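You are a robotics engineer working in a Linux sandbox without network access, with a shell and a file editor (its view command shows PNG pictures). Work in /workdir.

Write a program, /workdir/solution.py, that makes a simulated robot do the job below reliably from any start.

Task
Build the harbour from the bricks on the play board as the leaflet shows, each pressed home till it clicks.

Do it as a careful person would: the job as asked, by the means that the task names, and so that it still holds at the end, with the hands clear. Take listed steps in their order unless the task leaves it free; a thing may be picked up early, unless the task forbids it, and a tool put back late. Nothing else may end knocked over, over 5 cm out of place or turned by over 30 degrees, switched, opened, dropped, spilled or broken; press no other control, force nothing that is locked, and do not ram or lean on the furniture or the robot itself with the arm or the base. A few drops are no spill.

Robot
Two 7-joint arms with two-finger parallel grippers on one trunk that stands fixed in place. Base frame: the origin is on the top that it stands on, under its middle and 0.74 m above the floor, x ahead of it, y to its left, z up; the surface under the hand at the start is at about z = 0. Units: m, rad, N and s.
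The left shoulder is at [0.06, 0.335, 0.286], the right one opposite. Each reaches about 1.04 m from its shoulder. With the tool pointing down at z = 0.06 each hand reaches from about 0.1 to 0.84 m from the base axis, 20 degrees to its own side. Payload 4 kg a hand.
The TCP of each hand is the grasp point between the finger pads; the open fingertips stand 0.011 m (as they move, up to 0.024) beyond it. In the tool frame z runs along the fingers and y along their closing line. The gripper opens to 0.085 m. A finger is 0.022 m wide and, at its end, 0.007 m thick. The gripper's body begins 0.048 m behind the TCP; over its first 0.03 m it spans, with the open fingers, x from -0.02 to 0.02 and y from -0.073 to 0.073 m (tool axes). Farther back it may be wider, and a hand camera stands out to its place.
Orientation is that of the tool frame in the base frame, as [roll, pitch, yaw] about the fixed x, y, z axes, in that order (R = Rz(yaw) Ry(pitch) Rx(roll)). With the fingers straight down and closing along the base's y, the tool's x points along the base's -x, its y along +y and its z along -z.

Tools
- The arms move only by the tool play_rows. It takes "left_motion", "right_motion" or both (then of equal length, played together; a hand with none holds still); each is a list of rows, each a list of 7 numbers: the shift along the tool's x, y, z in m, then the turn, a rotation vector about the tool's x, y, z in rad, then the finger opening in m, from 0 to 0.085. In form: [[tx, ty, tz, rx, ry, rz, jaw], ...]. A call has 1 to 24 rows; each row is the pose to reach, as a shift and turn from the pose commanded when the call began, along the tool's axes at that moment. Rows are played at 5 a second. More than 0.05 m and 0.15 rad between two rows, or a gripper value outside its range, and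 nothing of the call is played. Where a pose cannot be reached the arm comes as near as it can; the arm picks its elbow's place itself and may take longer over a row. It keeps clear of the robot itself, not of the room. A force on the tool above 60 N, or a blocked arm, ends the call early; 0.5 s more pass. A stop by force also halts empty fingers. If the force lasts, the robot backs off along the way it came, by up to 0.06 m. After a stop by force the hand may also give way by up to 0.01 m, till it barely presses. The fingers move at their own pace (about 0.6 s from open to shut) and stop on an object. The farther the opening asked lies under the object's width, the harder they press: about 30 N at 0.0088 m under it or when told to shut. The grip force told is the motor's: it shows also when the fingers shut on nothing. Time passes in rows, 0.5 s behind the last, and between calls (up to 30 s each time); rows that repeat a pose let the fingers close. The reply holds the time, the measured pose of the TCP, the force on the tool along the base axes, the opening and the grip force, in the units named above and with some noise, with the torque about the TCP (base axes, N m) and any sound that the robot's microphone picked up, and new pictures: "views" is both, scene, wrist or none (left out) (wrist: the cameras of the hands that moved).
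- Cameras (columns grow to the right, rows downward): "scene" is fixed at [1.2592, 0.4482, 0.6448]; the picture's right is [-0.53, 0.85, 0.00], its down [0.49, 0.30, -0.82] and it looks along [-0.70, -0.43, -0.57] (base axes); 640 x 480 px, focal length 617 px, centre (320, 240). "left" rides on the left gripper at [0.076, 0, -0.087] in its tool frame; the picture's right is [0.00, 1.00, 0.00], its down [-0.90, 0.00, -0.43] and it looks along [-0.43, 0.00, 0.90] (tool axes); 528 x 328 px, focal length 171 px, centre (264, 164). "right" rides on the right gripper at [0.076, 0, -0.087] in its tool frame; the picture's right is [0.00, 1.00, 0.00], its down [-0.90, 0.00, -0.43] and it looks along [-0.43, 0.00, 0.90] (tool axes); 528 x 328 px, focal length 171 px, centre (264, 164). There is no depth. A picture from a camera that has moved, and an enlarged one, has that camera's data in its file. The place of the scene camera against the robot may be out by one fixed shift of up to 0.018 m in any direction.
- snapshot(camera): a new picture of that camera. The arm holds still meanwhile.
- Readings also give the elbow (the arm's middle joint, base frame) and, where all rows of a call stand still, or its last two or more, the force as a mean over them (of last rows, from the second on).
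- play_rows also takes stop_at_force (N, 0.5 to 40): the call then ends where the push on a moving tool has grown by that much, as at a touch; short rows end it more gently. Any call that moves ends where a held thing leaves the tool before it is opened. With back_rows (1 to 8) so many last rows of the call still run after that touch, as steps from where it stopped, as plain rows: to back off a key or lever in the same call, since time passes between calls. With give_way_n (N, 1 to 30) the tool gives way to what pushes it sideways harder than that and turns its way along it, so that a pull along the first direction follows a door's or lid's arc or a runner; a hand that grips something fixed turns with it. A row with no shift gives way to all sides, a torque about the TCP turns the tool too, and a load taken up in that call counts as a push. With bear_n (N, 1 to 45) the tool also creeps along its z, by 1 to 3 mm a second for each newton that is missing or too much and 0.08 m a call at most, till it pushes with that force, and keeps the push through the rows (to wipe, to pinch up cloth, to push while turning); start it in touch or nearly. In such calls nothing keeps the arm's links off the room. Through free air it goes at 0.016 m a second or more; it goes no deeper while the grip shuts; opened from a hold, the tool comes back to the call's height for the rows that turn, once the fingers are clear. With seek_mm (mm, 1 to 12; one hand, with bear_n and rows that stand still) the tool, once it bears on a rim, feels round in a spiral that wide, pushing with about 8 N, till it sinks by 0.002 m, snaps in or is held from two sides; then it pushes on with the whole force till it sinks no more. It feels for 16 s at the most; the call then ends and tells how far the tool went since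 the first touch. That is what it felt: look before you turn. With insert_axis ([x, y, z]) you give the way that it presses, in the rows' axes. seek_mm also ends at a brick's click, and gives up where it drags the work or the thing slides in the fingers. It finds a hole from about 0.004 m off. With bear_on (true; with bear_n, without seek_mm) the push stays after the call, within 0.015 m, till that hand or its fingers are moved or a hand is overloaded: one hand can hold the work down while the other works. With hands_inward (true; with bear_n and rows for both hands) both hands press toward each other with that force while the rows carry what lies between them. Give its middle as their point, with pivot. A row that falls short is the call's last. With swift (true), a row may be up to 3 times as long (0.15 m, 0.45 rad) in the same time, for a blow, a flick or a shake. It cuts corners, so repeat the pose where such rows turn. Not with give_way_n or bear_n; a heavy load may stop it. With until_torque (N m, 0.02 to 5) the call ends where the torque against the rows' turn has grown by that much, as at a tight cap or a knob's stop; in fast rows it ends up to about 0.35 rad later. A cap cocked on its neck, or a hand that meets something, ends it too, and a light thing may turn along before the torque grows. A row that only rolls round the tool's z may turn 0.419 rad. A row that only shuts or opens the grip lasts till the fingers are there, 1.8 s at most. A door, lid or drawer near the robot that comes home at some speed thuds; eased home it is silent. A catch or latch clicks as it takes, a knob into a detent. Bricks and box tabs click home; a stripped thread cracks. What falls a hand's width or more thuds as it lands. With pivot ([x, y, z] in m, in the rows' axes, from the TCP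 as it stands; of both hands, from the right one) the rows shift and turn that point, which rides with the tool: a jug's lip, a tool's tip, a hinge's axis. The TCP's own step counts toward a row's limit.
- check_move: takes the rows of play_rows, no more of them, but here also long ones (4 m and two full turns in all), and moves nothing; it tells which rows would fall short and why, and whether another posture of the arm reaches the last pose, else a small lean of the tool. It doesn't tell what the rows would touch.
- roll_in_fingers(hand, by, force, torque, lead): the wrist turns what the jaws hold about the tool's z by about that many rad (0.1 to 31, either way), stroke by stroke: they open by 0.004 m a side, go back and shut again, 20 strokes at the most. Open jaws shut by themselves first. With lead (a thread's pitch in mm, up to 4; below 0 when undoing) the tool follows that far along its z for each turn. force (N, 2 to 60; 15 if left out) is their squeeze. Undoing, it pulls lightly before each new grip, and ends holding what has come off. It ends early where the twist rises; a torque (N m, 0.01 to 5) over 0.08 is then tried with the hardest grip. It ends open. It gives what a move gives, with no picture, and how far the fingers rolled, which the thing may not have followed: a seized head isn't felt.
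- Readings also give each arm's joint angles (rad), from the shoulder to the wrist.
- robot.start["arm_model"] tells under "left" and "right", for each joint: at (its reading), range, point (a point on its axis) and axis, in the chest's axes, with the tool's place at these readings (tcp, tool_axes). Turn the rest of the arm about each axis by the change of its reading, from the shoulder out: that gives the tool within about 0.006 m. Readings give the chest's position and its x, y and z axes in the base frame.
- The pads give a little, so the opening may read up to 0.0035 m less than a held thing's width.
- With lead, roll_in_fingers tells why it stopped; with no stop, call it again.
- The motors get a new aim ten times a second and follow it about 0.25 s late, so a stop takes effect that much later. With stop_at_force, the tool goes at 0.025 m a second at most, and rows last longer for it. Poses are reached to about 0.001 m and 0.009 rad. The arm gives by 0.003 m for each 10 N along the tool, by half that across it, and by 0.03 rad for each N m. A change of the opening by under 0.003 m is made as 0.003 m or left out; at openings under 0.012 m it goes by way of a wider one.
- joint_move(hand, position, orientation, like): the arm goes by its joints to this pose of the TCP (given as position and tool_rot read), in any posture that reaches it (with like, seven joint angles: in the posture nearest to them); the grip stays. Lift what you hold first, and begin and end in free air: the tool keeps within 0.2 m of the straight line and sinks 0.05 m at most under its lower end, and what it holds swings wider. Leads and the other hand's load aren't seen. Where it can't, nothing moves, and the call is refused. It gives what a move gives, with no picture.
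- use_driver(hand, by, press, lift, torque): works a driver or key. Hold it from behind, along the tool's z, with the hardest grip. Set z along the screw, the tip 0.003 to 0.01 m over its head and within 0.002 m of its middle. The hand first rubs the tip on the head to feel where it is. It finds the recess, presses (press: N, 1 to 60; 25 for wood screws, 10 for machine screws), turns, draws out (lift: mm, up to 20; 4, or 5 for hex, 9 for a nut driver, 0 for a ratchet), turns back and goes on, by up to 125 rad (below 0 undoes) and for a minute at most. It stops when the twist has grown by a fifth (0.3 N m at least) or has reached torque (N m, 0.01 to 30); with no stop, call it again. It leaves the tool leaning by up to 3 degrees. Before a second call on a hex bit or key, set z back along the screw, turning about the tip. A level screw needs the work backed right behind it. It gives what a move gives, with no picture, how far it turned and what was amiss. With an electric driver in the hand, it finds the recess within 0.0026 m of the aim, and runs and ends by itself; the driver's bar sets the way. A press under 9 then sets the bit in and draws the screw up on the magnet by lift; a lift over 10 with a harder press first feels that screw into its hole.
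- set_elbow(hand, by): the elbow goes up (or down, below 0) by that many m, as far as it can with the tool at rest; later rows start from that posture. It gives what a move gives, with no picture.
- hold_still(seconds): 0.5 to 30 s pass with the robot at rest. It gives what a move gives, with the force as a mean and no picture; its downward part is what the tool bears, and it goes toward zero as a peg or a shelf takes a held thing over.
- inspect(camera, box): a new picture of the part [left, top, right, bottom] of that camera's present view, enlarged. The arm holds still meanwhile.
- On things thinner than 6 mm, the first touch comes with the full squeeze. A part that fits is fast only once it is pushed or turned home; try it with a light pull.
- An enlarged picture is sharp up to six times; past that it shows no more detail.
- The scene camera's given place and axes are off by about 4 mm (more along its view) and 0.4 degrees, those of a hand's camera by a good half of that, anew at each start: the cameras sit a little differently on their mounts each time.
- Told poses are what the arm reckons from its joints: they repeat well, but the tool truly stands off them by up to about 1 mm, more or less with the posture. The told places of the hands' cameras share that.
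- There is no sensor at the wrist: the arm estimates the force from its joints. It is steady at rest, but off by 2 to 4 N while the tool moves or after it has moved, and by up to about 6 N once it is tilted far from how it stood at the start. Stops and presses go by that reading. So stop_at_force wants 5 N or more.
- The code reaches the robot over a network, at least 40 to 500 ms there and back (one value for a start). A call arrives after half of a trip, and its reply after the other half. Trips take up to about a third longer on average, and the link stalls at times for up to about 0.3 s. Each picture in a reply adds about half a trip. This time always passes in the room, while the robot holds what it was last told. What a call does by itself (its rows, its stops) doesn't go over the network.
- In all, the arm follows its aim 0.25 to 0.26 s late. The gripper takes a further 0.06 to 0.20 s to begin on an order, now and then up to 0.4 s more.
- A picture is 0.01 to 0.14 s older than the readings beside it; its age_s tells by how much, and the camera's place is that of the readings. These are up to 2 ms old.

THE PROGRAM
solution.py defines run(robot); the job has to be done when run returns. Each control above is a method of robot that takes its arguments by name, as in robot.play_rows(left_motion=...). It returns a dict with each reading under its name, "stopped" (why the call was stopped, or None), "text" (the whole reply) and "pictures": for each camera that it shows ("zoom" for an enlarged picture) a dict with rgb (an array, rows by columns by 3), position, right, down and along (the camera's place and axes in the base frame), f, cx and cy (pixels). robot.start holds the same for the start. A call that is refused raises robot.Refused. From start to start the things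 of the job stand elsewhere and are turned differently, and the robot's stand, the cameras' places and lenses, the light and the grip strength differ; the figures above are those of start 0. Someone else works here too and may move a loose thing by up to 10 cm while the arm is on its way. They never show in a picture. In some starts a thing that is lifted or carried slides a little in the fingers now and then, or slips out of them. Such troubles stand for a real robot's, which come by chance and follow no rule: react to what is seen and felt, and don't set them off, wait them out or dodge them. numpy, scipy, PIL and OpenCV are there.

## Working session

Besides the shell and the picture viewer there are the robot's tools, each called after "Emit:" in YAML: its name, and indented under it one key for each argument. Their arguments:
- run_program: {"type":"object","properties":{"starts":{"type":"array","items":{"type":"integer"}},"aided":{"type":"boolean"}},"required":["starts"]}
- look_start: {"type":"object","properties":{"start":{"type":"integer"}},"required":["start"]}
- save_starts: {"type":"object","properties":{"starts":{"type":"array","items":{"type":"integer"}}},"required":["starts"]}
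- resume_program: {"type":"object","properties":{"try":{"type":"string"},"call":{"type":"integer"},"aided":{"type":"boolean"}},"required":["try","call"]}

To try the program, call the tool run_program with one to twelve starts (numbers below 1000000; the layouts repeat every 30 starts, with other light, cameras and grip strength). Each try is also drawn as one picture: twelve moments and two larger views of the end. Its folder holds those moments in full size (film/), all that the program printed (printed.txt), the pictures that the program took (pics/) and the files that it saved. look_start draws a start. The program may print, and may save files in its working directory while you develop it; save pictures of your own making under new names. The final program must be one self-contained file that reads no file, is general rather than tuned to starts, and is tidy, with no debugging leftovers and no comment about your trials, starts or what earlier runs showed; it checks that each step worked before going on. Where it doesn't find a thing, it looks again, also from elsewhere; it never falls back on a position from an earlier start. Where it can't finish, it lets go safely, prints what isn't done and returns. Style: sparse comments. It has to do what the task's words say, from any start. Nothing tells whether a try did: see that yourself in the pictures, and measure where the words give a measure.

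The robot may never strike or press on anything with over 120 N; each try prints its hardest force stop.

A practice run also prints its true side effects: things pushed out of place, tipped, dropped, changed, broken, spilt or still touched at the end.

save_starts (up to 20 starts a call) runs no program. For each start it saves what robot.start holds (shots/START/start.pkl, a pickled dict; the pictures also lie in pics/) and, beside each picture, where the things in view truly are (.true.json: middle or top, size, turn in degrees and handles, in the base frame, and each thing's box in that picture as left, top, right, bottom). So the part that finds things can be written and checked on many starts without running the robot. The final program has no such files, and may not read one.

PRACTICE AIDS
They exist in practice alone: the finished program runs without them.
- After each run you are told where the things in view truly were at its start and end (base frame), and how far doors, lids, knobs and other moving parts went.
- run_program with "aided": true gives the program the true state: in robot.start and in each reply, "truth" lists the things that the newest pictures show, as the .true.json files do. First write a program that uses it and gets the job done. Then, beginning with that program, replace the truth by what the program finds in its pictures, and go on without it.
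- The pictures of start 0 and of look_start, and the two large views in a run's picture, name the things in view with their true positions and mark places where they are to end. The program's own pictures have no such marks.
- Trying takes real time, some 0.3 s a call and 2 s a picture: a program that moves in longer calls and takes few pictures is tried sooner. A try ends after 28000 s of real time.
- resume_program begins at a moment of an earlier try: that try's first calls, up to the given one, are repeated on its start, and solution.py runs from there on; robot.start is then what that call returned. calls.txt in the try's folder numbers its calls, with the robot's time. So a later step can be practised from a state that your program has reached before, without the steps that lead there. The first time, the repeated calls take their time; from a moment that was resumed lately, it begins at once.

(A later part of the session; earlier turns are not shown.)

```bash
cd /workdir; head -c 29000 src/f_job.py
```

```text
# ---------------------------------------------------------------- keeping track of the workplace

class Mishap(Exception):
    """A step did not work out."""


@lru_cache(None)
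def harbour(count):
    """The plate with the first bricks on it."""
    return assembly([('base', np.eye(4))] + [(seat.shape, seat.pose) for seat in seats()[:count]])


def apart(A, B):
    """How far two poses differ, with a degree counted as a millimetre."""
    error = inverse(A) @ B
    return max(np.linalg.norm(error[:3, 3]), np.linalg.norm(rotvec(error)) / DEG * MM)


class Workplace:
    """What is known of the board, the plate and the bricks, and how the hands get about among them."""

    def __init__(self, robot):
        self.robot = robot
        self.hands = [Hand(robot, name) for name in ('left', 'right')]
        self.board = self.plate = self.held = None
        self.seats, self.done, self.loose = seats(), 0, []

    def standing(self):
        return [] if self.plate is None else [seat.moved(self.plate) for seat in self.seats[:self.done]]

    def base(self):
        return [] if self.plate is None else [hull_of('base').moved(self.plate)]

    def fixtures(self, hand):
        other = next(h for h in self.hands if h is not hand)
        return surroundings(self.board) + [column(h.shoulder, 0.06, 0, 0.34) for h in self.hands] + [
            column(other.rest[:3, 3], 0.11, other.rest[2, 3] - 0.02, 0.8)]

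    def spaces(self, without=()):
        things = self.base() + [brick.hull for brick in self.standing() + self.loose if brick not in without]
        return {hand: Space(self.board, things, self.fixtures(hand)) for hand in self.hands}

    def bring(self, hand, goal, opening=None):
        """Takes a hand to a pose in free air, after parking the other."""
        for other in self.hands:
            if other is not hand and apart(other.pose, other.rest) > 0.02:
                self.travel(other, other.rest)
        self.travel(hand, goal, opening)

    def travel(self, hand, goal, opening=None):
        load = self.held.load if self.held and self.held.hand is hand else None
        hand.jaw = hand.jaw if opening is None else opening
        body = hand_body(max(hand.opening, hand.jaw), load)
        for _ in range(2):
            if not hand.play(route(hand, goal, self.spaces()[hand], body, load is not None)):
                raise Mishap(f'the {hand.name} hand was stopped on its way')
            if apart(hand.pose, goal) < 4 * MM:
                return
            note('short', hand.name, (hand.pose - goal)[:3, 3] / MM, apart(hand.pose, goal) / MM, hand.joints, hand.posture(goal))  #D
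        if apart(hand.pose, goal) > 12 * MM:
            raise Mishap(f'the {hand.name} hand fell short')

    def look(self, hand, point=None, radius=None):
        view = hand.picture(point, radius)
        view.hide(hand.fingers())
        if self.held and self.held.hand is hand:
            view.hide([self.held.load.moved(hand.pose)], 2 * MM / view.pixel_size(hand.pose[:3, 3]))
        bare = self.board.mask(view, 0)
        for solid in self.base() + [brick.hull for brick in self.standing() + self.loose]:
            if view.pixel_size(solid.corners).min() > 0:
                bare &= 1 - view.mask_of(solid.corners, 2)
        hand.gain = view.balance(bare, hand.gain)
        return view

    def blockers(self, brick):
        return [b.body for b in self.standing() + self.loose
                if b is not brick and np.linalg.norm(b.centre - brick.centre) < 0.12]

    def study(self, view):
        """Confirms or forgets the loose bricks that a sharp picture shows whole, and adds new ones."""
        doubtful = []
        for brick in list(self.loose):
            if view.pixel_size(brick.centre) > 0.8 * MM or not view.shows(brick.hull.corners).all():
                continue
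            blockers = self.blockers(brick)
            fit = settle(view, brick.shape, brick.pose, self.board, blockers)
            if fit.share < 0.6:
                continue
            colour, filled = colour_of(view, brick.shape, fit.pose, blockers)
            brick.pose, brick.support = fit.pose, fit.support * (colour == brick.colour and filled > 0.5)
            if brick.support < 0.66:
                self.loose.remove(brick)
                doubtful += [brick] if brick.support > 0.45 else []
                note('doubt', brick, brick.centre, round(fit.support, 2), colour, round(filled, 2))  #D
        found = new_bricks(view, self.board, self.standing() + self.loose)
        for brick in doubtful:
            rivals = [b for b in found if b.hull.distance(brick.centre) < 0 or brick.hull.distance(b.centre) < 0]
            if all(b.support < brick.support + (0.03 if str(b) == str(brick) else -0.02) for b in rivals):
                found = [b for b in found if b not in rivals] + [brick]
        self.loose += found
        note('found', [f'{b} {b.centre.round(3)} t{tilt(b.pose) / DEG:.0f} s{b.support:.2f}' for b in found]) if found else 0  #D

    def scan(self, hand, point, radius):
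        """Takes an overview and enlarges every spot in it that is not accounted for."""
        overview, seen = self.look(hand, point, radius), []
        for brick in list(self.loose):
            if overview.shows(brick.hull.corners).all():
                colour, filled = colour_of(overview, brick.shape, brick.pose, self.blockers(brick))
                if colour and filled < 0.25:
                    self.loose.remove(brick)
                    note('gone', brick, brick.centre)  #D
        while len(seen) < 16:
            spots = [overview.at_height(middle(blob), 20 * MM)
                     for _, blob, _ in blobs(overview, self.board, self.standing() + self.loose)]
            spots = [p for p in spots if np.linalg.norm(p - point) < 1.6 * radius
                     and all(np.linalg.norm(p - q) > 0.025 for q in seen)]
            if not spots:
                break
            seen.append(min(spots, key=lambda p: np.linalg.norm(p - point)))
            self.study(self.look(hand, seen[-1], 0.07))

    def overlook(self, point, height, opening=WIDE_OPEN, turned=0.0):
        """Brings the nearer hand above a point, or the one that holds a brick."""
        hand = self.held.hand if self.held else min(self.hands, key=lambda h: np.linalg.norm(h.shoulder - point))
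        yaw = np.arctan2(*(point - hand.shoulder)[1::-1]) + turned
        self.bring(hand, hand.within_reach(frame(pointing_down(yaw), (*point[:2], height)), 0.695), opening)
        return hand

    def track_plate(self, view, point, count=None):
        """Corrects the plate's pose from a picture; False if the picture does not bear it out."""
        model = harbour(self.done if count is None else count)
        blockers = [brick.body for brick in self.loose if np.linalg.norm(brick.centre - point) < 0.15]
        fit = fit_plate(view, model, self.plate, (*point[:2], BOARD_TOP + THIN) * np.ones(3), blockers)
        note('plate', round(fit.support, 2), round(fit.length, 2), (inverse(self.plate) @ fit.pose)[:3, 3] / MM)  #D
        if fit.support > 0.42:
            self.plate = fit.pose
        return fit.support > 0.42

    def find_plate(self, hand, afresh=False):
        """Finds the plate in the hand's wide view, however far it has moved."""
        wide, last = self.look(hand), self.plate
        wide.hide([brick.hull for brick in self.loose if wide.pixel_size(brick.centre) > 0])
        rough = plate_by_colour(wide, self.board.point(0, 0) if last is None else last[:3, 3], last)
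        if rough is None:
            raise Mishap('the base plate is not in sight')
        if rough is not last or afresh:
            self.plate = rough
            if not self.track_plate(self.look(hand, rough[:3, 3], 0.11), rough[:3, 3]):
                raise Mishap('the base plate is not clearly seen')

    def review_plate(self):
        """Looks at the plate from above, for its pose and for bricks that lie on it."""
        centre = self.plate[:3, 3]
        hand = self.overlook(centre, 0.24, WIDE_OPEN if self.held is None else None)
        self.find_plate(hand, True)
        self.scan(hand, self.plate[:3, 3], 0.12)
        return hand

    def find_board(self):
        for attempt in range(3):
            pictures = self.robot.start['pictures'] if attempt == 0 else {
                name: self.robot.snapshot(camera=name)['pictures'][name] for name in ('scene', 'left', 'right')}
            for name in ('scene', 'left', 'right'):
                self.board = self.board or board_in_scene(View.of(pictures[name]))
            if self.board:
                return
            for hand in self.hands:
                hand.glide(shifted(hand.rest, (0.1 * attempt, 0, 0.03)), 0.04, stop_at_force=15)
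        raise Mishap('the play board is not in sight')

    def survey(self):
        """Looks over the whole board from above each half of it."""
        self.find_board()
        views = []
        for side in (0.21, -0.21):
            hand = self.overlook(self.board.point(-0.01, side), 0.36)
            views.append(self.look(hand))
        self.board = board_in_views(views, self.board)
        self.find_plate(hand)
        for side in (-0.21, 0.21):
            self.scan(self.overlook(self.board.point(-0.01, side), 0.36), self.board.point(0, side), 0.2)

    def search(self, wanted, near):
        """Looks for a brick from one place after another, beginning near a point."""
        places = [self.board.point(0, y) for y in np.linspace(-0.33, 0.33, 5)]
        places.sort(key=lambda p: np.linalg.norm(p - near))
        for height, turned in ((0.24, 0), (0.2, 1.4), (0.2, -1.4)):
            for point in [near] + places:
                self.scan(self.overlook(point, height, turned=turned), point, 0.15)
                if any(str(brick) == wanted for brick in self.loose):
                    return
        raise Mishap(f'no {wanted} is in sight')


# ---------------------------------------------------------------- building

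POISE = 6.5 * MM


class Builder(Workplace):

    def effort(self, plate, limit=np.inf):
        """How hard the harbour is to build with the plate in this pose."""
        bricks, total = [seat.moved(plate) for seat in self.seats], 0
        if min(self.board.inset(brick.body.corners).min() for brick in bricks[self.done:]) < -4 * MM:
            return np.inf
        for k in range(len(bricks) - 1, self.done - 1, -1):
            things, costs = [hull_of('base').moved(plate)] + [brick.hull for brick in bricks[:k]], []
            for hand in self.hands:
                space = Space(self.board, things, self.fixtures(hand))
                costs.append(min(seating(hand, bricks[k], hold, 2 * PITCH, space)[0] for hold in square_holds(bricks[k].shape)))
            total += min(costs) + min(max(costs), 5) / 2 + (np.inf if min(costs) > 4.5 else 0)
            if total >= limit:
                return np.inf
        return total

    def choose_site(self):
        """Which way round to build, and the least shift of the plate that brings every seat within reach."""
        ways = [self.plate] + [self.plate @ frame(turn(np.pi * Z))] * (self.done == 0)
        inward = unit((self.board.point(-0.1, 0) - self.plate[:3, 3]) * (1, 1, 0))
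        best, limit = None, np.inf
        for length in np.arange(0, 0.16, 0.015):
            for angle in (0, 0.4, -0.4, 0.8, -0.8) if length else (0,):
                shift = length * turn(angle * Z) @ inward
                for way in ways:
                    swept = hull_of('base').moved(shifted(way, shift))
                    toll = 300 * length + 8 * (length > 0) + 4 * sum(
                        swept.distance(brick.body.corners * (1, 1, 0) + 12 * MM * Z).min() < 5 * MM for brick in self.loose)
                    cost = toll + self.effort(shifted(way, shift), limit - toll) if toll < limit else np.inf
                    if cost < limit:
                        best, limit = (way, shift), cost
        if best is None:
            raise Mishap('there is no place for the plate within reach')
        note('site', best[1], round(limit, 1))  #D
        return best

    def prepare_plate(self):
        for _ in range(3):
            self.plate, shift = self.choose_site()
            self.site = self.plate
            if not shift.any():
                return
            self.drag_plate(shift + 6 * MM * unit(shift))

    def drag_plate(self, shift):
        """Slides the plate over the board with the open fingertips on its studs."""
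        goal = hull_of('base').moved(shifted(self.plate, shift))
        for brick in list(self.loose):
            if goal.distance(brick.body.corners * (1, 1, 0) + 12 * MM * Z).min() < 3 * MM:
                self.clear_away(brick, [goal])
        ways = []
        for (hand, space), ahead, yaw in product(self.spaces().items(), (0.015, 0.035), np.arange(12) * 30 * DEG):
            T = frame(pointing_down(yaw), self.plate[:3, 3] + ahead * unit(shift))
            T = shifted(T, (THIN + STUD_HEIGHT + fingertip(WIDE_OPEN) + 6 * MM) * Z)
            cost = sum(hand.strain(P) + space.crowding(hand_body(WIDE_OPEN), P) for P in (T, shifted(T, shift)))
            ways.append((cost + abs(T[:3, 1] @ unit(shift)) + 20 * ahead, hand, T))
        cost, hand, T = min(ways, key=lambda way: way[0])
        if cost == np.inf:
            raise Mishap('the base plate is out of reach')
        self.bring(hand, hand.within_reach(shifted(T, 0.06 * Z)), WIDE_OPEN)
        before = self.plate
        self.find_plate(hand)
        if apart(self.plate, before) > 0.012:
            return
        hand.glide(T)
        hand.glide(shifted(T, -9.5 * MM * Z), 1.5 * MM, stop_at_force=8)
        note('drag', hand.pose[:3, 3], hand.force)  #D
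        hand.glide(shifted(hand.pose, shift), 8 * MM)
        hand.glide(shifted(hand.pose, 0.03 * Z))
        self.plate = shifted(self.plate, shift)
        self.review_plate()

    def standoff(self, hand, T, by, body):
        """A pose some way back from T, along the tool if there is room for that."""
        space = self.spaces()[hand]
        ways = [hand.within_reach(P) for P in (backed(T, by), shifted(T, by * Z))]
        return max(ways, key=lambda P: min(space.gaps(body, P)[1][0], 5 * MM))

    def take(self, grasp):
        """Picks a brick up; False if it is not where it was, and has to be planned for anew."""
        hand, brick, body = grasp.hand, grasp.brick, hand_body(grasp.opening)
        planned = brick.pose
        self.bring(hand, self.standoff(hand, grasp.tool, 0.085, body), grasp.opening)
        self.study(self.look(hand, brick.centre, 0.07))
        if brick not in self.loose:
            self.scan(hand, brick.centre, 0.14)
            return False
        room = self.spaces([brick])[hand].crowding(body, grasp.tool)
        if apart(brick.pose, planned) > 8 * MM or room == np.inf:
            return False
        self.travel(hand, self.standoff(hand, grasp.tool, 0.04, body))
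        view, blockers = self.look(hand, brick.centre, brick.model.radius + 0.015), self.blockers(brick)
        fit = settle(view, brick.shape, brick.pose, self.board, blockers)
        note('close', brick, round(fit.support, 2), round(fit.share, 2), (fit.pose - brick.pose)[:3, 3] / MM, f't{tilt(fit.pose) / DEG:.0f}')  #D
        if fit.support < 0.42 or colour_of(view, brick.shape, fit.pose, blockers)[0] != brick.colour:
            self.loose.remove(brick)
            return False
        brick.pose = fit.pose
        above = backed(grasp.tool, 0.028)
        arrived = hand.play(line(hand.pose, above, 0.005) + line(above, grasp.tool, 0.005), stop_at_force=9)
        if not arrived and apart(hand.pose, grasp.tool) > 3 * MM:
            hand.glide(above)
            raise Mishap(f'a finger met something beside the {brick}')
        note('at grasp', (inverse(grasp.tool) @ hand.pose)[:3, 3] / MM, hand.force)  #D
        hand.set_jaw(0.0)
        self.loose.remove(brick)
        self.held = grasp
        note('gripped', round(hand.opening / MM, 1), round(grasp.width / MM, 1), hand.force)  #D
        if not grasp.secure:
            raise Mishap(f'the fingers did not close on the {brick}')
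        if not hand.glide(hand.within_reach(shifted(backed(hand.pose, 0.015), 0.02 * Z)), 0.012):
            raise Mishap(f'the {brick} was not lifted')
        self.check_hold(self.look(hand, apply(hand.pose @ inverse(grasp.hold), brick.model.centre), 0.045))
        return True

    def check_hold(self, view):
        grasp = self.held
        hand = grasp.hand
        if not grasp.secure:
            raise Mishap(f'the {grasp.brick} has slipped out')
        fit = fit_held(view, grasp.brick.shape, hand.pose, grasp.hold, hand.fingers())
        change = grasp.hold @ inverse(hand.pose) @ fit.pose  #D
        note('held', round(fit.support, 2), change[:3, 3] / MM, rotvec(change) / DEG)  #D
        if fit.support < 0.45:
            self.set_down()
            raise Mishap(f'the {grasp.brick} is not seen in the fingers')
        grasp.hold = inverse(fit.pose) @ hand.pose

    def let_go(self, extra):
        hand = self.held.hand
        hand.set_jaw(min(hand.opening + extra, WIDE_OPEN))
        self.held = None

    def set_down(self, seat=None, keep_off=()):
        """Puts the held brick on a free part of the board."""
        grasp = self.held
        hand, brick = grasp.hand, grasp.brick
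        for _ in range(3):
            rest = plan_rest(grasp, seat, self.spaces(), self.board, keep_off)
            if rest is None:
                raise Mishap(f'there is no room to put the {brick} down')
            T, brick.pose = rest
            self.travel(hand, hand.within_reach(shifted(T, 0.05 * Z)))
            view = self.look(hand, brick.centre, 0.07)
            self.study(view)
            if self.spaces()[hand].gaps(hand_body(grasp.width, grasp.load), T)[0][0] > 3 * MM:
                break
        hand.glide(shifted(T, 8 * MM * Z), 0.01)
        hand.glide(shifted(T, -0.5 * MM * Z), 2 * MM, stop_at_force=6)
        note('set down', brick, brick.centre, hand.force)  #D
        self.let_go(10 * MM)
        self.loose.append(brick)
        hand.glide(hand.within_reach(backed(hand.pose, 0.045)), 0.012)

    def clear_away(self, brick, keep_off):
        grasp = plan_grasp(brick, None, self.spaces([brick]))
        if grasp and self.take(grasp):
            self.set_down(None, keep_off)
        return grasp is not None

    def sight_seat(self, seat):
        """Measures the held brick and the harbour in one picture; gives the tool's pose with the brick home."""
        point = apply(self.plate, seat.centre)
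        view = self.look(self.held.hand, point + 12 * MM * Z, 0.055)
        self.check_hold(view)
        return self.tool_at(seat) if self.track_plate(view, point) else None

    def tool_at(self, seat):
        grasp = self.held
        ways = [self.plate @ seat.pose @ frame(turn(quarters * np.pi / 2 * Z)) @ grasp.hold
                for quarters in range(0, 4, SHAPES[seat.shape][3])]
        return min(ways, key=lambda T: np.linalg.norm(rotvec(inverse(T) @ grasp.hand.pose)))

    def aside(self, seat):
        """A small shift away from the neighbours in the same course."""
        beside = [unit((seat.centre - other.centre) * (1, 0, 0)) for other in self.seats[:self.done]
                  if abs(other.pose[2, 3] - seat.pose[2, 3]) < MM and other.body.distance(seat.body.corners).min() < 2 * MM]
        return self.plate[:3, :3] @ sum(beside, np.zeros(3)) * 2.5 * MM

    def place(self, seat):
        """Presses the held brick onto its seat; False if this hold does not allow that."""
        grasp, failures = self.held, 0
        hand = grasp.hand
        for _ in range(7):
            T = seating(hand, seat.moved(self.plate), grasp.hold, grasp.width, self.spaces()[hand])[1]
            if T is None or self.in_the_way(seat):
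                return False
            self.travel(hand, shifted(T, HOVER * Z))
            self.find_plate(hand)
            goal = self.tool_at(seat)
            if apart(goal, T) < 8 * MM:
                goal = self.sight_seat(seat)
            if goal is not None and apart(goal, T) > 8 * MM:
                continue
            if goal is not None and self.insert(seat, goal):
                return True
            hand.glide(hand.within_reach(shifted(hand.pose, 0.03 * Z)), 0.008)
            failures += 1
            if goal is None or failures % 2 == 0:
                self.review_plate()
        raise Mishap(f'the {seat} does not go onto its seat')

    def insert(self, seat, goal):
        hand = self.held.hand
        above, low = (shifted(goal, self.aside(seat) + height * Z) for height in (HOVER - 6 * MM, 9 * MM))
        if not hand.play(line(hand.pose, above, 0.004) + line(above, low, 0.004) + [low], stop_at_force=9):
            return False
        goal = self.sight_seat(seat)
        if goal is None or apart(goal, low) > 14 * MM:
            return False
        poised = shifted(goal, POISE * Z)
        for _ in range(3):
            hand.glide(poised)
            note('poised', (hand.pose - poised)[:3, 3] / MM, rotvec(inverse(poised) @ hand.pose) / DEG)  #D
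            if np.linalg.norm((hand.pose - poised)[:2, 3]) < 0.6 * MM:
                break
        clicked = hand.press(goal, 38)
        if not clicked:
            goal = self.sight_seat(seat)
            note('no click', None if goal is None else (hand.pose - goal)[:3, 3] / MM)  #D
            if goal is None or np.linalg.norm((hand.pose - goal)[:2, 3]) > 0.9 * MM or (hand.pose - goal)[2, 3] > 4.5 * MM:
                return False
        self.let_go(7 * MM)
        hand.glide(hand.within_reach(shifted(hand.pose, 0.045 * Z)), 0.012)
        self.finish(hand, seat, clicked)
        return True

    def finish(self, hand, seat, clicked):
        """Makes sure that a brick which was let go is on its seat and home."""
        for _ in range(3):
            proud = self.standing_proud(hand, seat)
            if proud is None:
                self.find_plate(self.overlook(apply(self.plate, seat.centre), seat.centre[2] + 0.16))
                proud = self.standing_proud(hand, seat)
            if proud is None:
                break
            if proud < (2.2 if clicked else 0.7) * MM:
                self.done += 1
                return
            clicked = self.tamp(hand, seat)
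        raise Mishap(f'the {seat} is not home on its seat')

    def standing_proud(self, hand, seat):
        """How far a brick stands above its seat, or None if it is not there."""
        point = apply(self.plate, seat.centre)
        view = self.look(hand, point, 0.06)
        crop = view.crop(point, seat.model.radius + 12 * MM, 0.3 * MM)
        view.hide([seat.moved(self.plate).hull], 3 * MM / view.pixel_size(point))
        if not self.track_plate(view, point):
            return None
        brick = seat.moved(self.plate)
        prior = spread([0.5 * MM, 0.5 * MM, 3 * MM], [0.03, 0.03, 0.01], brick.pose)
        fit = max((refine([crop], brick.model, shifted(brick.pose, lift * Z), prior, (4, 3, 2, 2, 1.5, 1.5), self.blockers(brick))
                   for lift in (0, 3 * MM)), key=lambda fit: fit.support)
        off = apply(inverse(brick.pose) @ fit.pose, brick.model.centre) - brick.model.centre
        note('seated', round(fit.support, 2), off / MM, rotvec(inverse(brick.pose) @ fit.pose) / DEG)  #D
        right = colour_of(crop, seat.shape, fit.pose, self.blockers(brick))[0] == seat.colour
        return off[2] if right and fit.support > 0.4 and np.linalg.norm(off[:2]) < 2 * MM else None

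    def tamp(self, hand, seat):
        """Presses on a brick's studs with the shut fingertips."""
        brick, opening = seat.moved(self.plate), 9 * MM
        top = apply(brick.pose, brick.model.studs.mean(0) + (STUD_HEIGHT + fingertip(opening)) * Z)
        ways = [frame(pointing_down(heading(brick.pose) + k * np.pi / 2), top)
                for k in ((0, 2) if seat.shape == 'slope' else range(4))]
        space = self.spaces()[hand]
        T = min(ways, key=lambda T: hand.strain(T) + space.crowding(hand_body(opening), T) + abs(hand.spin_to(T)) / 3)
        self.travel(hand, hand.within_reach(shifted(T, 0.03 * Z)), opening)
        hand.glide(shifted(T, POISE * Z), 4 * MM, stop_at_force=9)
        clicked = hand.press(T, 52)
        hand.jaw = 0.05
        hand.play([shifted(hand.pose, 0.015 * Z), hand.within_reach(shifted(hand.pose, 0.04 * Z))])
        return clicked

    def in_the_way(self, seat):
        """The loose bricks that lie on the plate or where the fingers have to go at this seat."""
        brick, base = seat.moved(self.plate), self.base()[0]
        room = Solid(apply(brick.pose, box((-0.016, 0.016), (-0.038, 0.038), (0, 0.1))))
        return [b for b in self.loose if room.distance(b.hull.corners).min() < 0
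                or base.distance(b.centre * (1, 1, 0) + 12 * MM * Z) < 0]

    def advance(self, seat):
        """One move towards the next seat; raises Mishap if it goes wrong."""
        if self.held:
            if str(self.held.brick) != str(seat) or not self.place(seat):
                self.set_down(seat.moved(self.plate) if str(self.held.brick) == str(seat) else None)
            return
        if apart(self.plate, self.site) > 0.015:
            self.prepare_plate()
        target = seat.moved(self.plate)
        bricks = [brick for brick in self.loose if str(brick) == str(seat)]
        if not bricks:
            self.search(str(seat), self.last_seen)
            return
        bricks = [brick for brick in self.in_the_way(seat) if brick in bricks] or bricks
        for brick in self.in_the_way(seat):
            if brick not in bricks and self.clear_away(brick, [target.hull]):
                return
        best, limit = None, np.inf
        for brick in sorted(bricks, key=lambda b: -b.support):
            doubt = 40 * max(0, 0.62 - brick.support)
            grasp = plan_grasp(brick, target, self.spaces([brick]), limit - doubt)
            if grasp:
                best, limit = grasp, grasp.cost + doubt
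        if best is None:
            brick = max(bricks, key=lambda b: b.support)
            others = sorted(self.loose, key=lambda b: np.linalg.norm(b.centre - brick.centre))[1:4]
            others = [b for b in others if np.linalg.norm(b.centre - brick.centre) < 0.08]
            if not any(self.clear_away(other, [brick.hull]) for other in others):
                self.loose.remove(brick)
                raise Mishap(f'the {brick} cannot be gripped')
            return
        note('plan', best.hand.name, best.brick, best.brick.centre, f'cost {best.cost:.1f} lean {lean(best.tool) / DEG:.0f} hold {lean(best.hold) / DEG:.0f}', best.hold[:3, 3] / MM)  #D
        self.last_seen = best.brick.centre
        self.take(best)

    def recover(self):
        """Lifts the hands, and notes a brick that has been lost."""
        if self.held and not self.held.secure:
            self.last_seen = self.held.hand.pose[:3, 3]
            self.let_go(0.045 if self.held.hand.opening < 0.01 else 12 * MM)
        for hand in self.hands:
            if hand.pose[2, 3] < 0.16:
                hand.glide(hand.within_reach(shifted(hand.pose, 0.05 * Z)), 0.012)

    def build(self):
        for hand in self.hands:
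            if not hand.calibrate():
                hand.glide(shifted(hand.pose, 0.04 * Z))
                hand.calibrate()
        self.survey()
        self.last_seen = self.board.point(0, 0)
        self.prepare_plate()
        while self.done < len(self.seats):
            done = self.done
            note('=== seat', done, self.seats[done])  #D
            for _ in range(30):
                try:
                    self.advance(self.seats[done])
                except Mishap as mishap:
                    print(f'{mishap}; trying again')
                    self.recover()
                if self.done > done:
                    break
            else:
                raise Mishap(f'the {self.seats[done]} could not be set')


def run(robot):
    builder = Builder(robot)
    try:
        builder.build()
    except (Mishap, robot.Refused) as trouble:
        print(f'Stopped: {trouble}.')
        builder.recover()
    for hand in builder.hands:
        builder.travel(hand, hand.rest, WIDE_OPEN)
    missing = [str(seat) for seat in builder.seats[builder.done:]]
    print(f'Not set: {", ".join(missing)}.' if missing else 'The harbour is built.')
```

```bash
cd /workdir; tail -c +29001 src/f_job.py; echo ------; cat dev/harness.py dev/build.py dev/rec.py dev/pm.py dev/log.sh dev/ed.py dev/lib.py
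```

```text
------


# ---- development harness
import pickle as _pickle, time as _time, traceback as _tb
np.set_printoptions(precision=3, suppress=True, linewidth=200)
_LOG, _CALLS = [], []
def note(*a):
    clock = next((c[2]['clock'] for c in _CALLS[::-1] if 'clock' in c[2]), 0)
    _LOG.append(f'[{len(_CALLS)} {clock:.0f}] ' + ' '.join(str(x.round(3 if np.abs(x).max() < 1 else 1)) if isinstance(x, np.ndarray) else str(x) for x in a))
_print = print
def print(*a):
    note('!!', *a)
class _Recorder:
    def __init__(s, robot): s._r = robot; s.start = robot.start; s.Refused = robot.Refused
    def __getattr__(s, name):
        def call(**k):
            try: r = getattr(s._r, name)(**k)
            except s.Refused as e:
                _CALLS.append((name, k, {'refused': str(e)})); note('REFUSED', e); raise
            lean = dict(r)
            if r.get('pictures'): lean['pictures'] = {n: {**p, 'rgb': None} for n, p in r['pictures'].items()}
            _CALLS.append((name, k, lean))
            for row in r.get('text', '').splitlines():
                if 'heard' in row and 'click' not in row: note('SOUND', row)
            return r
        return call
_run = run
def run(robot):
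    t0 = _time.time()
    try: _run(_Recorder(robot))
    except Exception:
        _LOG.append(_tb.format_exc()); _print(_tb.format_exc()[-700:])
    note('real', round(_time.time() - t0), 'cpu', round(_time.process_time()))
    _print([l for l in _LOG if '!!' in l][-1][:90] if any('!!' in l for l in _LOG) else '', _LOG[-1])
    open('log.txt', 'w').write('\n'.join(_LOG) + '\n')
    _pickle.dump((robot.start, _CALLS), open('calls.pkl', 'wb'))
import sys,glob
src=''.join(open(f).read() for f in sorted(glob.glob('/workdir/src/*.py')))
if 'final' in sys.argv:
    src=''.join(l for l in src.splitlines(True) if not l.rstrip().endswith('#D'))
else:
    for a in sys.argv[1:]:
        src+='\n'+open(a).read()
    src+=open('/workdir/dev/harness.py').read()
open('/workdir/solution.py','w').write(src)
compile(src,'solution.py','exec'); print(len(src.splitlines()),'lines')
import glob,pickle,cv2
def load(run):
    if not run.startswith('runs/'): run='runs/'+run
    st,C=pickle.load(open(run+'/calls.pkl','rb'))
    F=sorted((f for f in glob.glob(run+'/pics/*.png') if not f.split('/')[-1].startswith('000_')),key=lambda f:int(f.split('/')[-1].split('_')[0]))
    M={}
    for i,(n,k,r) in enumerate(C,1):
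        P=r.get('pictures') or {}
        mine,F=F[:len(P)],F[len(P):]
        for name in P: M[i,name]=next(f for f in mine if f.endswith(name+'.png'))
    return st,C,M
def rgb(f): return cv2.imread(f)[:,:,::-1].copy()
class End(Exception): pass
class Fake:
    class Refused(Exception): pass
    def __init__(s,run,upto=10**9): s.start,s.C,s.M=load(run); s.i=0; s.upto=upto
    def __getattr__(s,name):
        def call(**k):
            if s.i>=min(s.upto,len(s.C)): raise End('end')
            n,kk,r=s.C[s.i]
            if n!=name or set(x for x in kk if 'motion' in x)!=set(x for x in k if 'motion' in x): raise End(f'diverged at {s.i+1}: {name} vs {n}')
            s.i+=1
            if 'refused' in r: raise s.Refused(r['refused'])
            r=dict(r)
            if r.get('pictures'): r['pictures']={c:{**p,'rgb':rgb(s.M[s.i,c])} for c,p in r['pictures'].items()}
            return r
        return call
import sys; sys.path.insert(0,'/workdir/dev')
from rec import *
from show import mosaic
I=[]; L={}
for n in sys.argv[1:]:
    if not n.isdigit(): run=n; M=load(run)[2]; continue
    for (i,c),f in M.items():
        if i==int(n): im=cv2.resize(rgb(f),(528,328)); cv2.putText(im,f'{run} {n}',(3,14),0,.5,(255,0,255),1); I.append(im)
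mosaic(I,min(3,len(I)),'/workdir/v/a.png')
#!/bin/bash
# short summary of runs: dev/log.sh 011
for d in /workdir/runs/$1_*; do echo "## $(basename $d) seats $(grep -c '=== seat' $d/log.txt) $(tail -1 $d/log.txt)"; grep -E '!!|Error|REFUSED|SOUND|no click|short|stopped' $d/log.txt | cut -c1-${2:-150} | head -${3:-14}; done
def sub(path,old,new,count=1):
    p='/workdir/src/'+path; s=open(p).read()
    assert old in s,(path,old[:70]); open(p,'w').write(s.replace(old,new,count))
def span(path,first,after,new):
    p='/workdir/src/'+path; s=open(p).read()
    a=s.index(first); b=s.index(after,a+1) if after else len(s)
    open(p,'w').write(s[:a]+new+s[b:])
import sys,glob,time,pickle,os; sys.path.insert(0,'/workdir/dev')
for _f in sorted(glob.glob('/workdir/src/*.py')): exec(compile(open(_f).read(),_f,'exec'))
from show import mosaic
np.set_printoptions(precision=4,suppress=True,linewidth=160)
def shape_of(n):
    for k,s in (('base','base'),('round','round'),('slope','slope'),('building plate','plate'),('four','2x4'),('six','2x6'),('two-by-two','2x2')):
        if k in n:return s
def draw(view,model,T,im=None,k=2,bl=()):
    if im is None: im=cv2.resize((view.rgb*255).clip(0,255).astype(np.uint8),None,fx=k,fy=k,interpolation=cv2.INTER_CUBIC)
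    e=Edges(view,model,T,bl)
    if len(e.samples)<3: return im
    o,c=e.measure(2)
    for p,oo,cc in zip(e.pixels,o,c):
        cv2.circle(im,tuple(np.rint(((p+.5)*k-.5)*8).astype(int)),8,(0,255,255) if cc>.4 and abs(oo)<1.2 else (255,0,255),-1,cv2.LINE_AA,3)
    return im
def note(*a): print('   ',*[x.round(3 if np.abs(x).max()<1 else 1) if isinstance(x,np.ndarray) else x for x in a]) if VERBOSE[0] else 0
VERBOSE=[1]
```

View /workdir/start0/pics/000_scene.png

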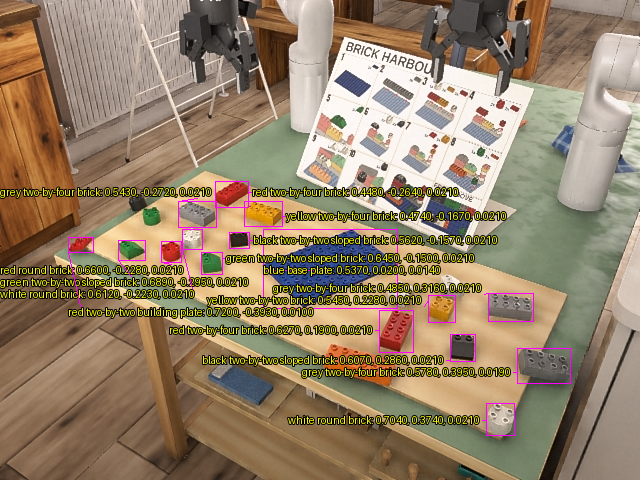

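```bash
cd /workdir; ls runs; dev/log.sh 011 170 30; cat dev/t_plan.py dev/t_find.py
```

```text
003_start0
004_start0
005_start0
006_start8
007_start0
007_start27
007_start5
008_start1
008_start11
008_start12
008_start16
008_start2
008_start20
008_start24
008_start26
008_start3
008_start4
008_start6
008_start8
009_start0
010_start0
010_start12
010_start26
011_start0
011_start12
011_start26
## 011_start0 seats 16 [531 809] real 1472 cpu 72
[86 130] !! the grey 2x4 cannot be gripped; trying again
[86 130] !! the grey 2x4 cannot be gripped; trying again
[91 140] !! the grey 2x4 cannot be gripped; trying again
[96 148] !! the grey 2x4 cannot be gripped; trying again
[96 148] !! the grey 2x4 cannot be gripped; trying again
[101 158] !! the grey 2x4 cannot be gripped; trying again
[101 158] !! the grey 2x4 cannot be gripped; trying again
[295 444] SOUND heard: pop
[316 477] SOUND heard: pop
[391 584] no click [ 1.6 -1.   4. ]
[425 634] no click [-0.6  0.1 -2. ]
[440 658] !! the base plate is not clearly seen; trying again
[442 666] short left [2.1 0.1 4.9] 5.34511963498219 [ 0.7  0.8  0.3  1.3 -0.3  1.   1.7] (np.float64(0.5829591761419912), np.float64(0.9789369182960169), np.float64(-1.48
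[445 667] !! the base plate is not clearly seen; trying again
[449 675] !! the base plate is not clearly seen; trying again
[451 684] stopped left stopped in row 20 (left hand): the force on the tool passed its limit at 64 N (the readings are from after the stop); the commanded pose is now the
[451 684] !! the left hand was stopped on its way; trying again
[453 687] short left [ 5.2 -3.7 34.5] 35.0857995995776 [ 0.8  1.   0.3  1.  -0.3  1.2  1.6] (np.float64(0.6581057828436356), np.float64(1.1933077851502918), np.float64(-1
[454 688] stopped left stopped in row 3 (left hand): the force on the tool passed its limit at 81 N (the readings are from after the stop); the commanded pose is now the 
[454 688] !! the left hand was stopped on its way; trying again
[456 692] short left [ 5.4 -3.1 34.6] 35.156604975237336 [ 0.8  1.   0.3  1.  -0.3  1.2  1.5] (np.float64(0.6581057828436356), np.float64(1.1933077851502918), np.float64(
[457 693] stopped left stopped in row 3 (left hand): the force on the tool passed its limit at 82 N (the readings are from after the stop); the commanded pose is now the 
[457 693] !! the left hand was stopped on its way; trying again
[459 697] short left [ 6.6 -3.7 34.6] 35.416733695452045 [ 0.8  1.   0.3  1.  -0.3  1.2  1.5] (np.float64(0.6581057828436356), np.float64(1.1933077851502918), np.float64(
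[460 698] stopped left stopped in row 3 (left hand): the force on the tool passed its limit at 75 N (the readings are from after the stop); the commanded pose is now the 
[460 698] !! the left hand was stopped on its way; trying again
[462 702] short left [ 4.9 -3.7 29.9] 30.52345715245604 [ 0.8  1.   0.3  1.  -0.3  1.2  1.5] (np.float64(0.6581057828436356), np.float64(1.1933077851502918), np.float64(-
[463 703] stopped left stopped in row 2 (left hand): the force on the tool passed its limit at 78 N (the readings are from after the stop); the commanded pose is now the 
[463 703] !! the left hand was stopped on its way; trying again
[465 706] short left [ 3.1 -2.8 22.4] 22.786581782631686 [ 0.8  1.   0.3  1.  -0.2  1.2  1.5] (np.float64(0.6581057828436356), np.float64(1.1933077851502918), np.float64(
## 011_start12 seats 13 [465 584] real 1024 cpu 39
[238 313] no click [2.3 1.3 4.8]
[252 328] no click [1.4 0.4 4.7]
[288 372] SOUND heard: pop
[311 399] no click [1.1 0.1 3.8]
[324 413] no click [1.8 0.9 4.7]
[378 483] !! the base plate is not in sight; trying again
[381 487] !! the base plate is not in sight; trying again
[384 490] !! the base plate is not in sight; trying again
[387 493] !! the base plate is not in sight; trying again
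[390 496] !! the base plate is not in sight; trying again
[393 500] !! the base plate is not in sight; trying again
[396 503] !! the base plate is not in sight; trying again
[399 506] !! the base plate is not in sight; trying again
[402 510] !! the base plate is not in sight; trying again
[405 513] !! the base plate is not in sight; trying again
[408 516] !! the base plate is not in sight; trying again
[411 520] !! the base plate is not in sight; trying again
[414 523] !! the base plate is not in sight; trying again
[417 526] !! the base plate is not in sight; trying again
[420 530] !! the base plate is not in sight; trying again
[423 533] !! the base plate is not in sight; trying again
[426 536] !! the base plate is not in sight; trying again
[429 540] !! the base plate is not in sight; trying again
[432 543] !! the base plate is not in sight; trying again
[435 546] !! the base plate is not in sight; trying again
[438 550] !! the base plate is not in sight; trying again
[441 553] !! the base plate is not in sight; trying again
[444 556] !! the base plate is not in sight; trying again
[447 560] !! the base plate is not in sight; trying again
[450 563] !! the base plate is not in sight; trying again
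## 011_start26 seats 16 [542 825] real 1367 cpu 224
[259 314] !! the fingers did not close on the green slope; trying again
[441 542] !! the base plate is not clearly seen; trying again
[446 550] stopped left stopped in row 3 (left hand): the force on the tool changed by as much as was asked; the commanded pose now lies on the row's line, as far along as
[467 600] short left [-1.3 -7.8 16.5] 18.33267056887324 [ 0.6  1.   0.3  0.8 -0.4  1.3  0.1] (np.float64(0.6778848199445733), np.float64(1.2725631479991042), np.float64(0
[468 602] stopped left stopped in row 1 (left hand): the held thing left the tool; the commanded pose is now the measured one [-1.7 -0.4  1.3]
[468 602] !! the left hand was stopped on its way; trying again
[505 698] short right [ -91.6 -112.6   81.2] 166.3501474059876 [ 3.1 -1.1  1.6  1.4  1.1  1.9  0.4] (np.float64(0.5935957162483714), np.float64(1.0593746029965923), np.fl
[506 699] short right [ -91.1 -112.    81.2] 165.66907252846295 [ 3.1 -1.1  1.6  1.4  1.1  1.9  0.4] (np.float64(0.5935957162483714), np.float64(1.0593746029965923), np.f
[506 699] !! the right hand fell short; trying again
[507 705] short right [ -89.7 -112.5   81.2] 165.24345217569808 [ 3.1 -1.1  1.6  1.4  1.1  1.9  0.4] (np.float64(0.5935957162483714), np.float64(1.0593746029965923), np.f
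[508 706] short right [ -88.3 -112.8   80.1] 164.15327744154692 [ 3.1 -1.1  1.6  1.4  1.1  1.9  0.4] (np.float64(0.5935957162483714), np.float64(1.0593746029965923), np.f
[508 706] !! the right hand fell short; trying again
[509 713] short right [ -87.5 -111.9   80. ] 163.0563756635397 [ 3.1 -1.1  1.6  1.4  1.1  1.9  0.4] (np.float64(0.5935957162483714), np.float64(1.0593746029965923), np.fl
[510 714] short right [ -86.1 -112.3   79.9] 162.53629605232751 [ 3.1 -1.1  1.6  1.4  1.1  1.9  0.4] (np.float64(0.5935957162483714), np.float64(1.0593746029965923), np.f
[510 714] !! the right hand fell short; trying again
[511 720] short right [ -85.3 -111.7   78.8] 161.15787286446457 [ 3.1 -1.1  1.6  1.4  1.1  1.9  0.4] (np.float64(0.5935957162483714), np.float64(1.0593746029965923), np.f
[512 721] short right [ -84.  -112.    78.9] 160.73168925866722 [ 3.1 -1.1  1.6  1.4  1.2  1.9  0.4] (np.float64(0.5935957162483714), np.float64(1.0593746029965923), np.f
[512 721] !! the right hand fell short; trying again
[513 728] short right [ -83.2 -111.2   78.9] 159.7570971390422 [ 3.1 -1.1  1.6  1.4  1.2  1.9  0.4] (np.float64(0.5935957162483714), np.float64(1.0593746029965923), np.fl
[514 728] short right [ -81.7 -111.7   77.5] 158.6423544508457 [ 3.1 -1.1  1.6  1.4  1.2  1.9  0.4] (np.float64(0.5935957162483714), np.float64(1.0593746029965923), np.fl
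[514 728] !! the right hand fell short; trying again
[515 735] short right [ -81.1 -111.1   77.7] 158.00972013983608 [ 3.1 -1.1  1.6  1.4  1.2  1.9  0.4] (np.float64(0.5935957162483714), np.float64(1.0593746029965923), np.f
[516 736] short right [ -79.9 -111.2   77.7] 157.4678133412025 [ 3.1 -1.1  1.6  1.4  1.2  1.9  0.4] (np.float64(0.5935957162483714), np.float64(1.0593746029965923), np.fl
[516 736] !! the right hand fell short; trying again
[517 742] short right [ -79.1 -110.6   76.7] 156.14525897012976 [ 3.1 -1.1  1.6  1.4  1.2  1.9  0.4] (np.float64(0.5935957162483714), np.float64(1.0593746029965923), np.f
[518 743] short right [ -77.4 -110.7   76.4] 155.21431531727325 [ 3.1 -1.1  1.6  1.4  1.2  1.9  0.4] (np.float64(0.5935957162483714), np.float64(1.0593746029965923), np.f
[518 743] !! the right hand fell short; trying again
[519 749] short right [ -77.4 -110.8   76.6] 155.3842073462765 [ 3.1 -1.1  1.6  1.4  1.2  1.9  0.4] (np.float64(0.5935957162483714), np.float64(1.0593746029965923), np.fl
[520 750] short right [ -76.1 -111.    75.5] 154.34275991816122 [ 3.1 -1.1  1.6  1.4  1.2  1.9  0.5] (np.float64(0.5935957162483714), np.float64(1.0593746029965923), np.f
[520 750] !! the right hand fell short; trying again
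from lib import *
from collections import Counter
import json
L=pickle.load(open('dev/layouts.pkl','rb'))
class R: pass
class Sim(Builder):
    def travel(s,hand,goal,opening=None):
        load = s.held.load if s.held and s.held.hand is hand else None
        hand.jaw = hand.jaw if opening is None else opening
        body=hand_body(max(hand.opening,hand.jaw),load); sp=s.spaces()[hand]
        rows=route(hand,goal,sp,body,load is not None); s.rows+=len(rows)
        prev=hand.pose
        for T in rows:
            d=inverse(prev)@T; assert np.linalg.norm(d[:3,3])<.05 and np.linalg.norm(rotvec(d))<.15,(d)
            prev=T
        G=np.array([np.ravel(sp.gaps(body,T)) for T in rows]).min(0)/MM
        if G[0]<3 or G[1]<-4 or G[2]<3: s.ev.append(f'tight{G.round(0)}')
        P=np.array([hand.posture(T) for T in rows])
        if P[:,0].max()>.73 or P[:,0].min()<.25: s.ev.append(f'reach{P[:,0].min():.3f}-{P[:,0].max():.3f}')
        s.put(hand,goal); hand.opening=hand.jaw
    def put(s,hand,T):
        hand.pose=T; hand.joints=hand.joints.copy(); hand.joints[6]=hand.sense*hand.posture(T)[2]
    def take(s,g):
        s.bring(g.hand,s.standoff(g.hand,g.tool,.085,hand_body(g.opening)),g.opening)
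        s.loose.remove(g.brick); s.held=g; g.hand.opening=g.hand.jaw=g.width
        s.put(g.hand,g.hand.within_reach(shifted(backed(g.tool,.015),.02*Z))); s.takes+=1
        if g.cost>5: s.ev.append(f'{g.brick}:{g.cost:.0f}')
        return True
    def place(s,seat):
        g=s.held; c,T=seating(g.hand,seat.moved(s.plate),g.hold,g.width,s.spaces()[g.hand])
        if T is None: return False
        s.travel(g.hand,shifted(T,HOVER*Z)); s.held=None; s.done+=1; s.put(g.hand,shifted(T,.045*Z)); return True
    def set_down(s,seat=None,keep_off=()):
        g=s.held; r=plan_rest(g,seat,s.spaces(),s.board,keep_off)
        if r is None: s.held=None; raise Mishap('no rest')
        T,g.brick.pose=r; s.travel(g.hand,g.hand.within_reach(shifted(T,.05*Z))); s.held=None; s.loose.append(g.brick); s.ev.append('down' if seat else f'clear {g.brick}')
    def drag_plate(s,shift):
        s.ev.append(f'drag {np.linalg.norm(shift):.3f}'); s.plate=shifted(s.plate,shift)
    def search(s,*a): raise Mishap('missing')
def one(k):
    r=R(); r.start=pickle.load(open(f'shots/{k}/start.pkl','rb')); s=Sim(r); s.ev=[]; s.rows=s.takes=0; VERBOSE[0]=len(sys.argv)==2
    s.board=Board(np.eye(3)); s.board.pose,s.board.half=L[k]['board']; s.plate=L[k]['plate']
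    B=sorted((Brick(*b) for b in L[k]['bricks']),key=lambda b:-b.support); want=Counter(d[:2] for d in DESIGN)
    for b in B:
        if want[b.colour,b.shape]>0: want[b.colour,b.shape]-=1; s.loose.append(b)
    rng=np.random.default_rng(0)
    for kind,n in want.items():
        while n:
            b=Brick(*kind,frame(turn(rng.uniform(0,7)*Z),s.board.point(*(rng.uniform(-1,1,2)*(s.board.half-.04)),BOARD_TOP)))
            if min(h.distance(b.centre-6*MM*Z) for h in s.base()+[o.hull for o in s.loose])>b.model.radius+.02: s.loose.append(b); n-=1
    for h in s.hands: s.put(h,h.rest)
    t0=time.time(); s.last_seen=np.zeros(3); worst=0
    try:
        s.prepare_plate(); s.ev.append(f'site {time.time()-t0:.1f}s')
        while s.done<20:
            d=s.done
            for _ in range(8):
                t1=time.time(); s.advance(s.seats[d]); worst=max(worst,time.time()-t1)
                if s.done>d: break
            else: raise Mishap('loop')
    except Mishap as m: s.ev.append(f'FAIL {s.done} {m}')
    return f'{k}: {time.time()-t0:.0f}s worst {worst:.1f} takes {s.takes} rows {s.rows} '+', '.join(s.ev)
if __name__=='__main__':
    from multiprocessing import Pool
    with Pool(2) as p:
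        for r in p.imap(one,[int(a) for a in sys.argv[1:]] or sorted(L)): print(r,flush=True)
from lib import *
from collections import Counter
def calib(v,T):
    m=pad_marks(); M=Matcher(v,np.zeros_like(v.usable),28)
    T0=max((M.best(m,shifted(T,v.pose[:3,2]*d)) for d in np.arange(-9,9.1,.6)*MM),key=lambda h:h[0])[1]
    b=refine([v],m,T0,spread(.01,0.003),(3,2,2,1.5,1.5,1.5),anchor=T)
    return inverse(b.pose)@T,b.support
def one(f):
    D=pickle.load(open(f,'rb')); t0=time.time(); out=[]
    rough=board_in_scene(View.of(D['start']['pictures']['scene']))
    C={};G={};V=[]
    for p in D['pics']:
        T=frame(p['pose'][1],p['pose'][0]); v=View.of(p['pic']); h=p['hand']
        if p['tag']=='pads': C[h],s=calib(v,T); G[h]=np.ones(3); continue
        v=View(v.rgb,T@C[h]@inverse(T)@v.pose,v.f,v.centre)
        v.hide([s.moved(T) for s in fingers(round(p['open']/MM))+[PALM]])
        G[h]=v.balance(rough.mask(v,0),G[h]); V.append((p['tag'],v))
    W=[v for t,v in V if t=='wide']
    board=board_in_views(W,rough)
    P=plate_by_colour(W[0],board.pose[:3,3]); fit=fit_plate(W[0],model_of('base'),P,4*MM); tr=D['truth'][0]
    out.append(f"")
    B=[];I=[]
    for t,v in V:
        if t=='tile':
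            N=new_bricks(v,board,B); B+=N
            for b in N:
                cr=v.crop(b.centre,b.model.radius+.012,.5*MM); im=cv2.resize(draw(cr,b.model,b.pose),(180,180)); cv2.putText(im,f'{b} {b.support:.2f}',(2,12),0,.45,(0,0,255),1); I.append(im)
    have=Counter((b.colour,b.shape) for b in B); want=Counter(d[:2] for d in DESIGN)
    E=[]
    for t in D['truth'][1:]:
        b=min(B,key=lambda b:np.linalg.norm(b.centre-t['centre'])); d=(b.centre+STUD_HEIGHT/2*b.pose[:3,2]-t['centre'])*1000
        dy=wrap((heading(b.pose)-t['yaw']*DEG)*4/SHAPES[b.shape][3])*SHAPES[b.shape][3]/4/DEG
        if np.linalg.norm(d)>25: continue
        if np.linalg.norm(d)>5.5 or abs(dy)>5 or abs(tilt(b.pose)/DEG-t['tilt'])>5: out.append(f"\n   OFF {t['name']} {b} {d.round(1)} yaw {dy:.0f} tilt {tilt(b.pose)/DEG:.0f}/{t['tilt']} s {b.support:.2f}")
        else: E.append(d)
    for t,v in V:
        if t=='half':
            S=[v.at_height(middle(m),.02) for _,m,_ in blobs(v,board,[])]
            for b in B:
                if v.shows(b.centre) and min(np.linalg.norm(b.centre-p) for p in S)>.03: out.append(f'[unseen {b}]')
            out.append(f'rest {len(blobs(v,board,B))}')
    mosaic(I,10,'v/f_'+f.split('start')[1].split('/')[0]+'.png')
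    return f"{f[5:16]} {time.time()-t0:.0f}s missing {dict(want-have)} extra {dict(have-want)} minsup {min(b.support for b in B):.2f} err {np.mean(E,0).round(1)} {np.std(E,0).round(1)} "+' '.join(out)
if __name__=='__main__':
    from multiprocessing import Pool
    cv2.setNumThreads(1)
    F=sorted(glob.glob('runs/00[78]_*/data.pkl'))
    if len(sys.argv)>1: F=[f for f in F if f.split('start')[1].split('/')[0] in sys.argv[1:]]
    with Pool(2) as p:
        for r in p.imap(one,F): print(r,flush=True)
```

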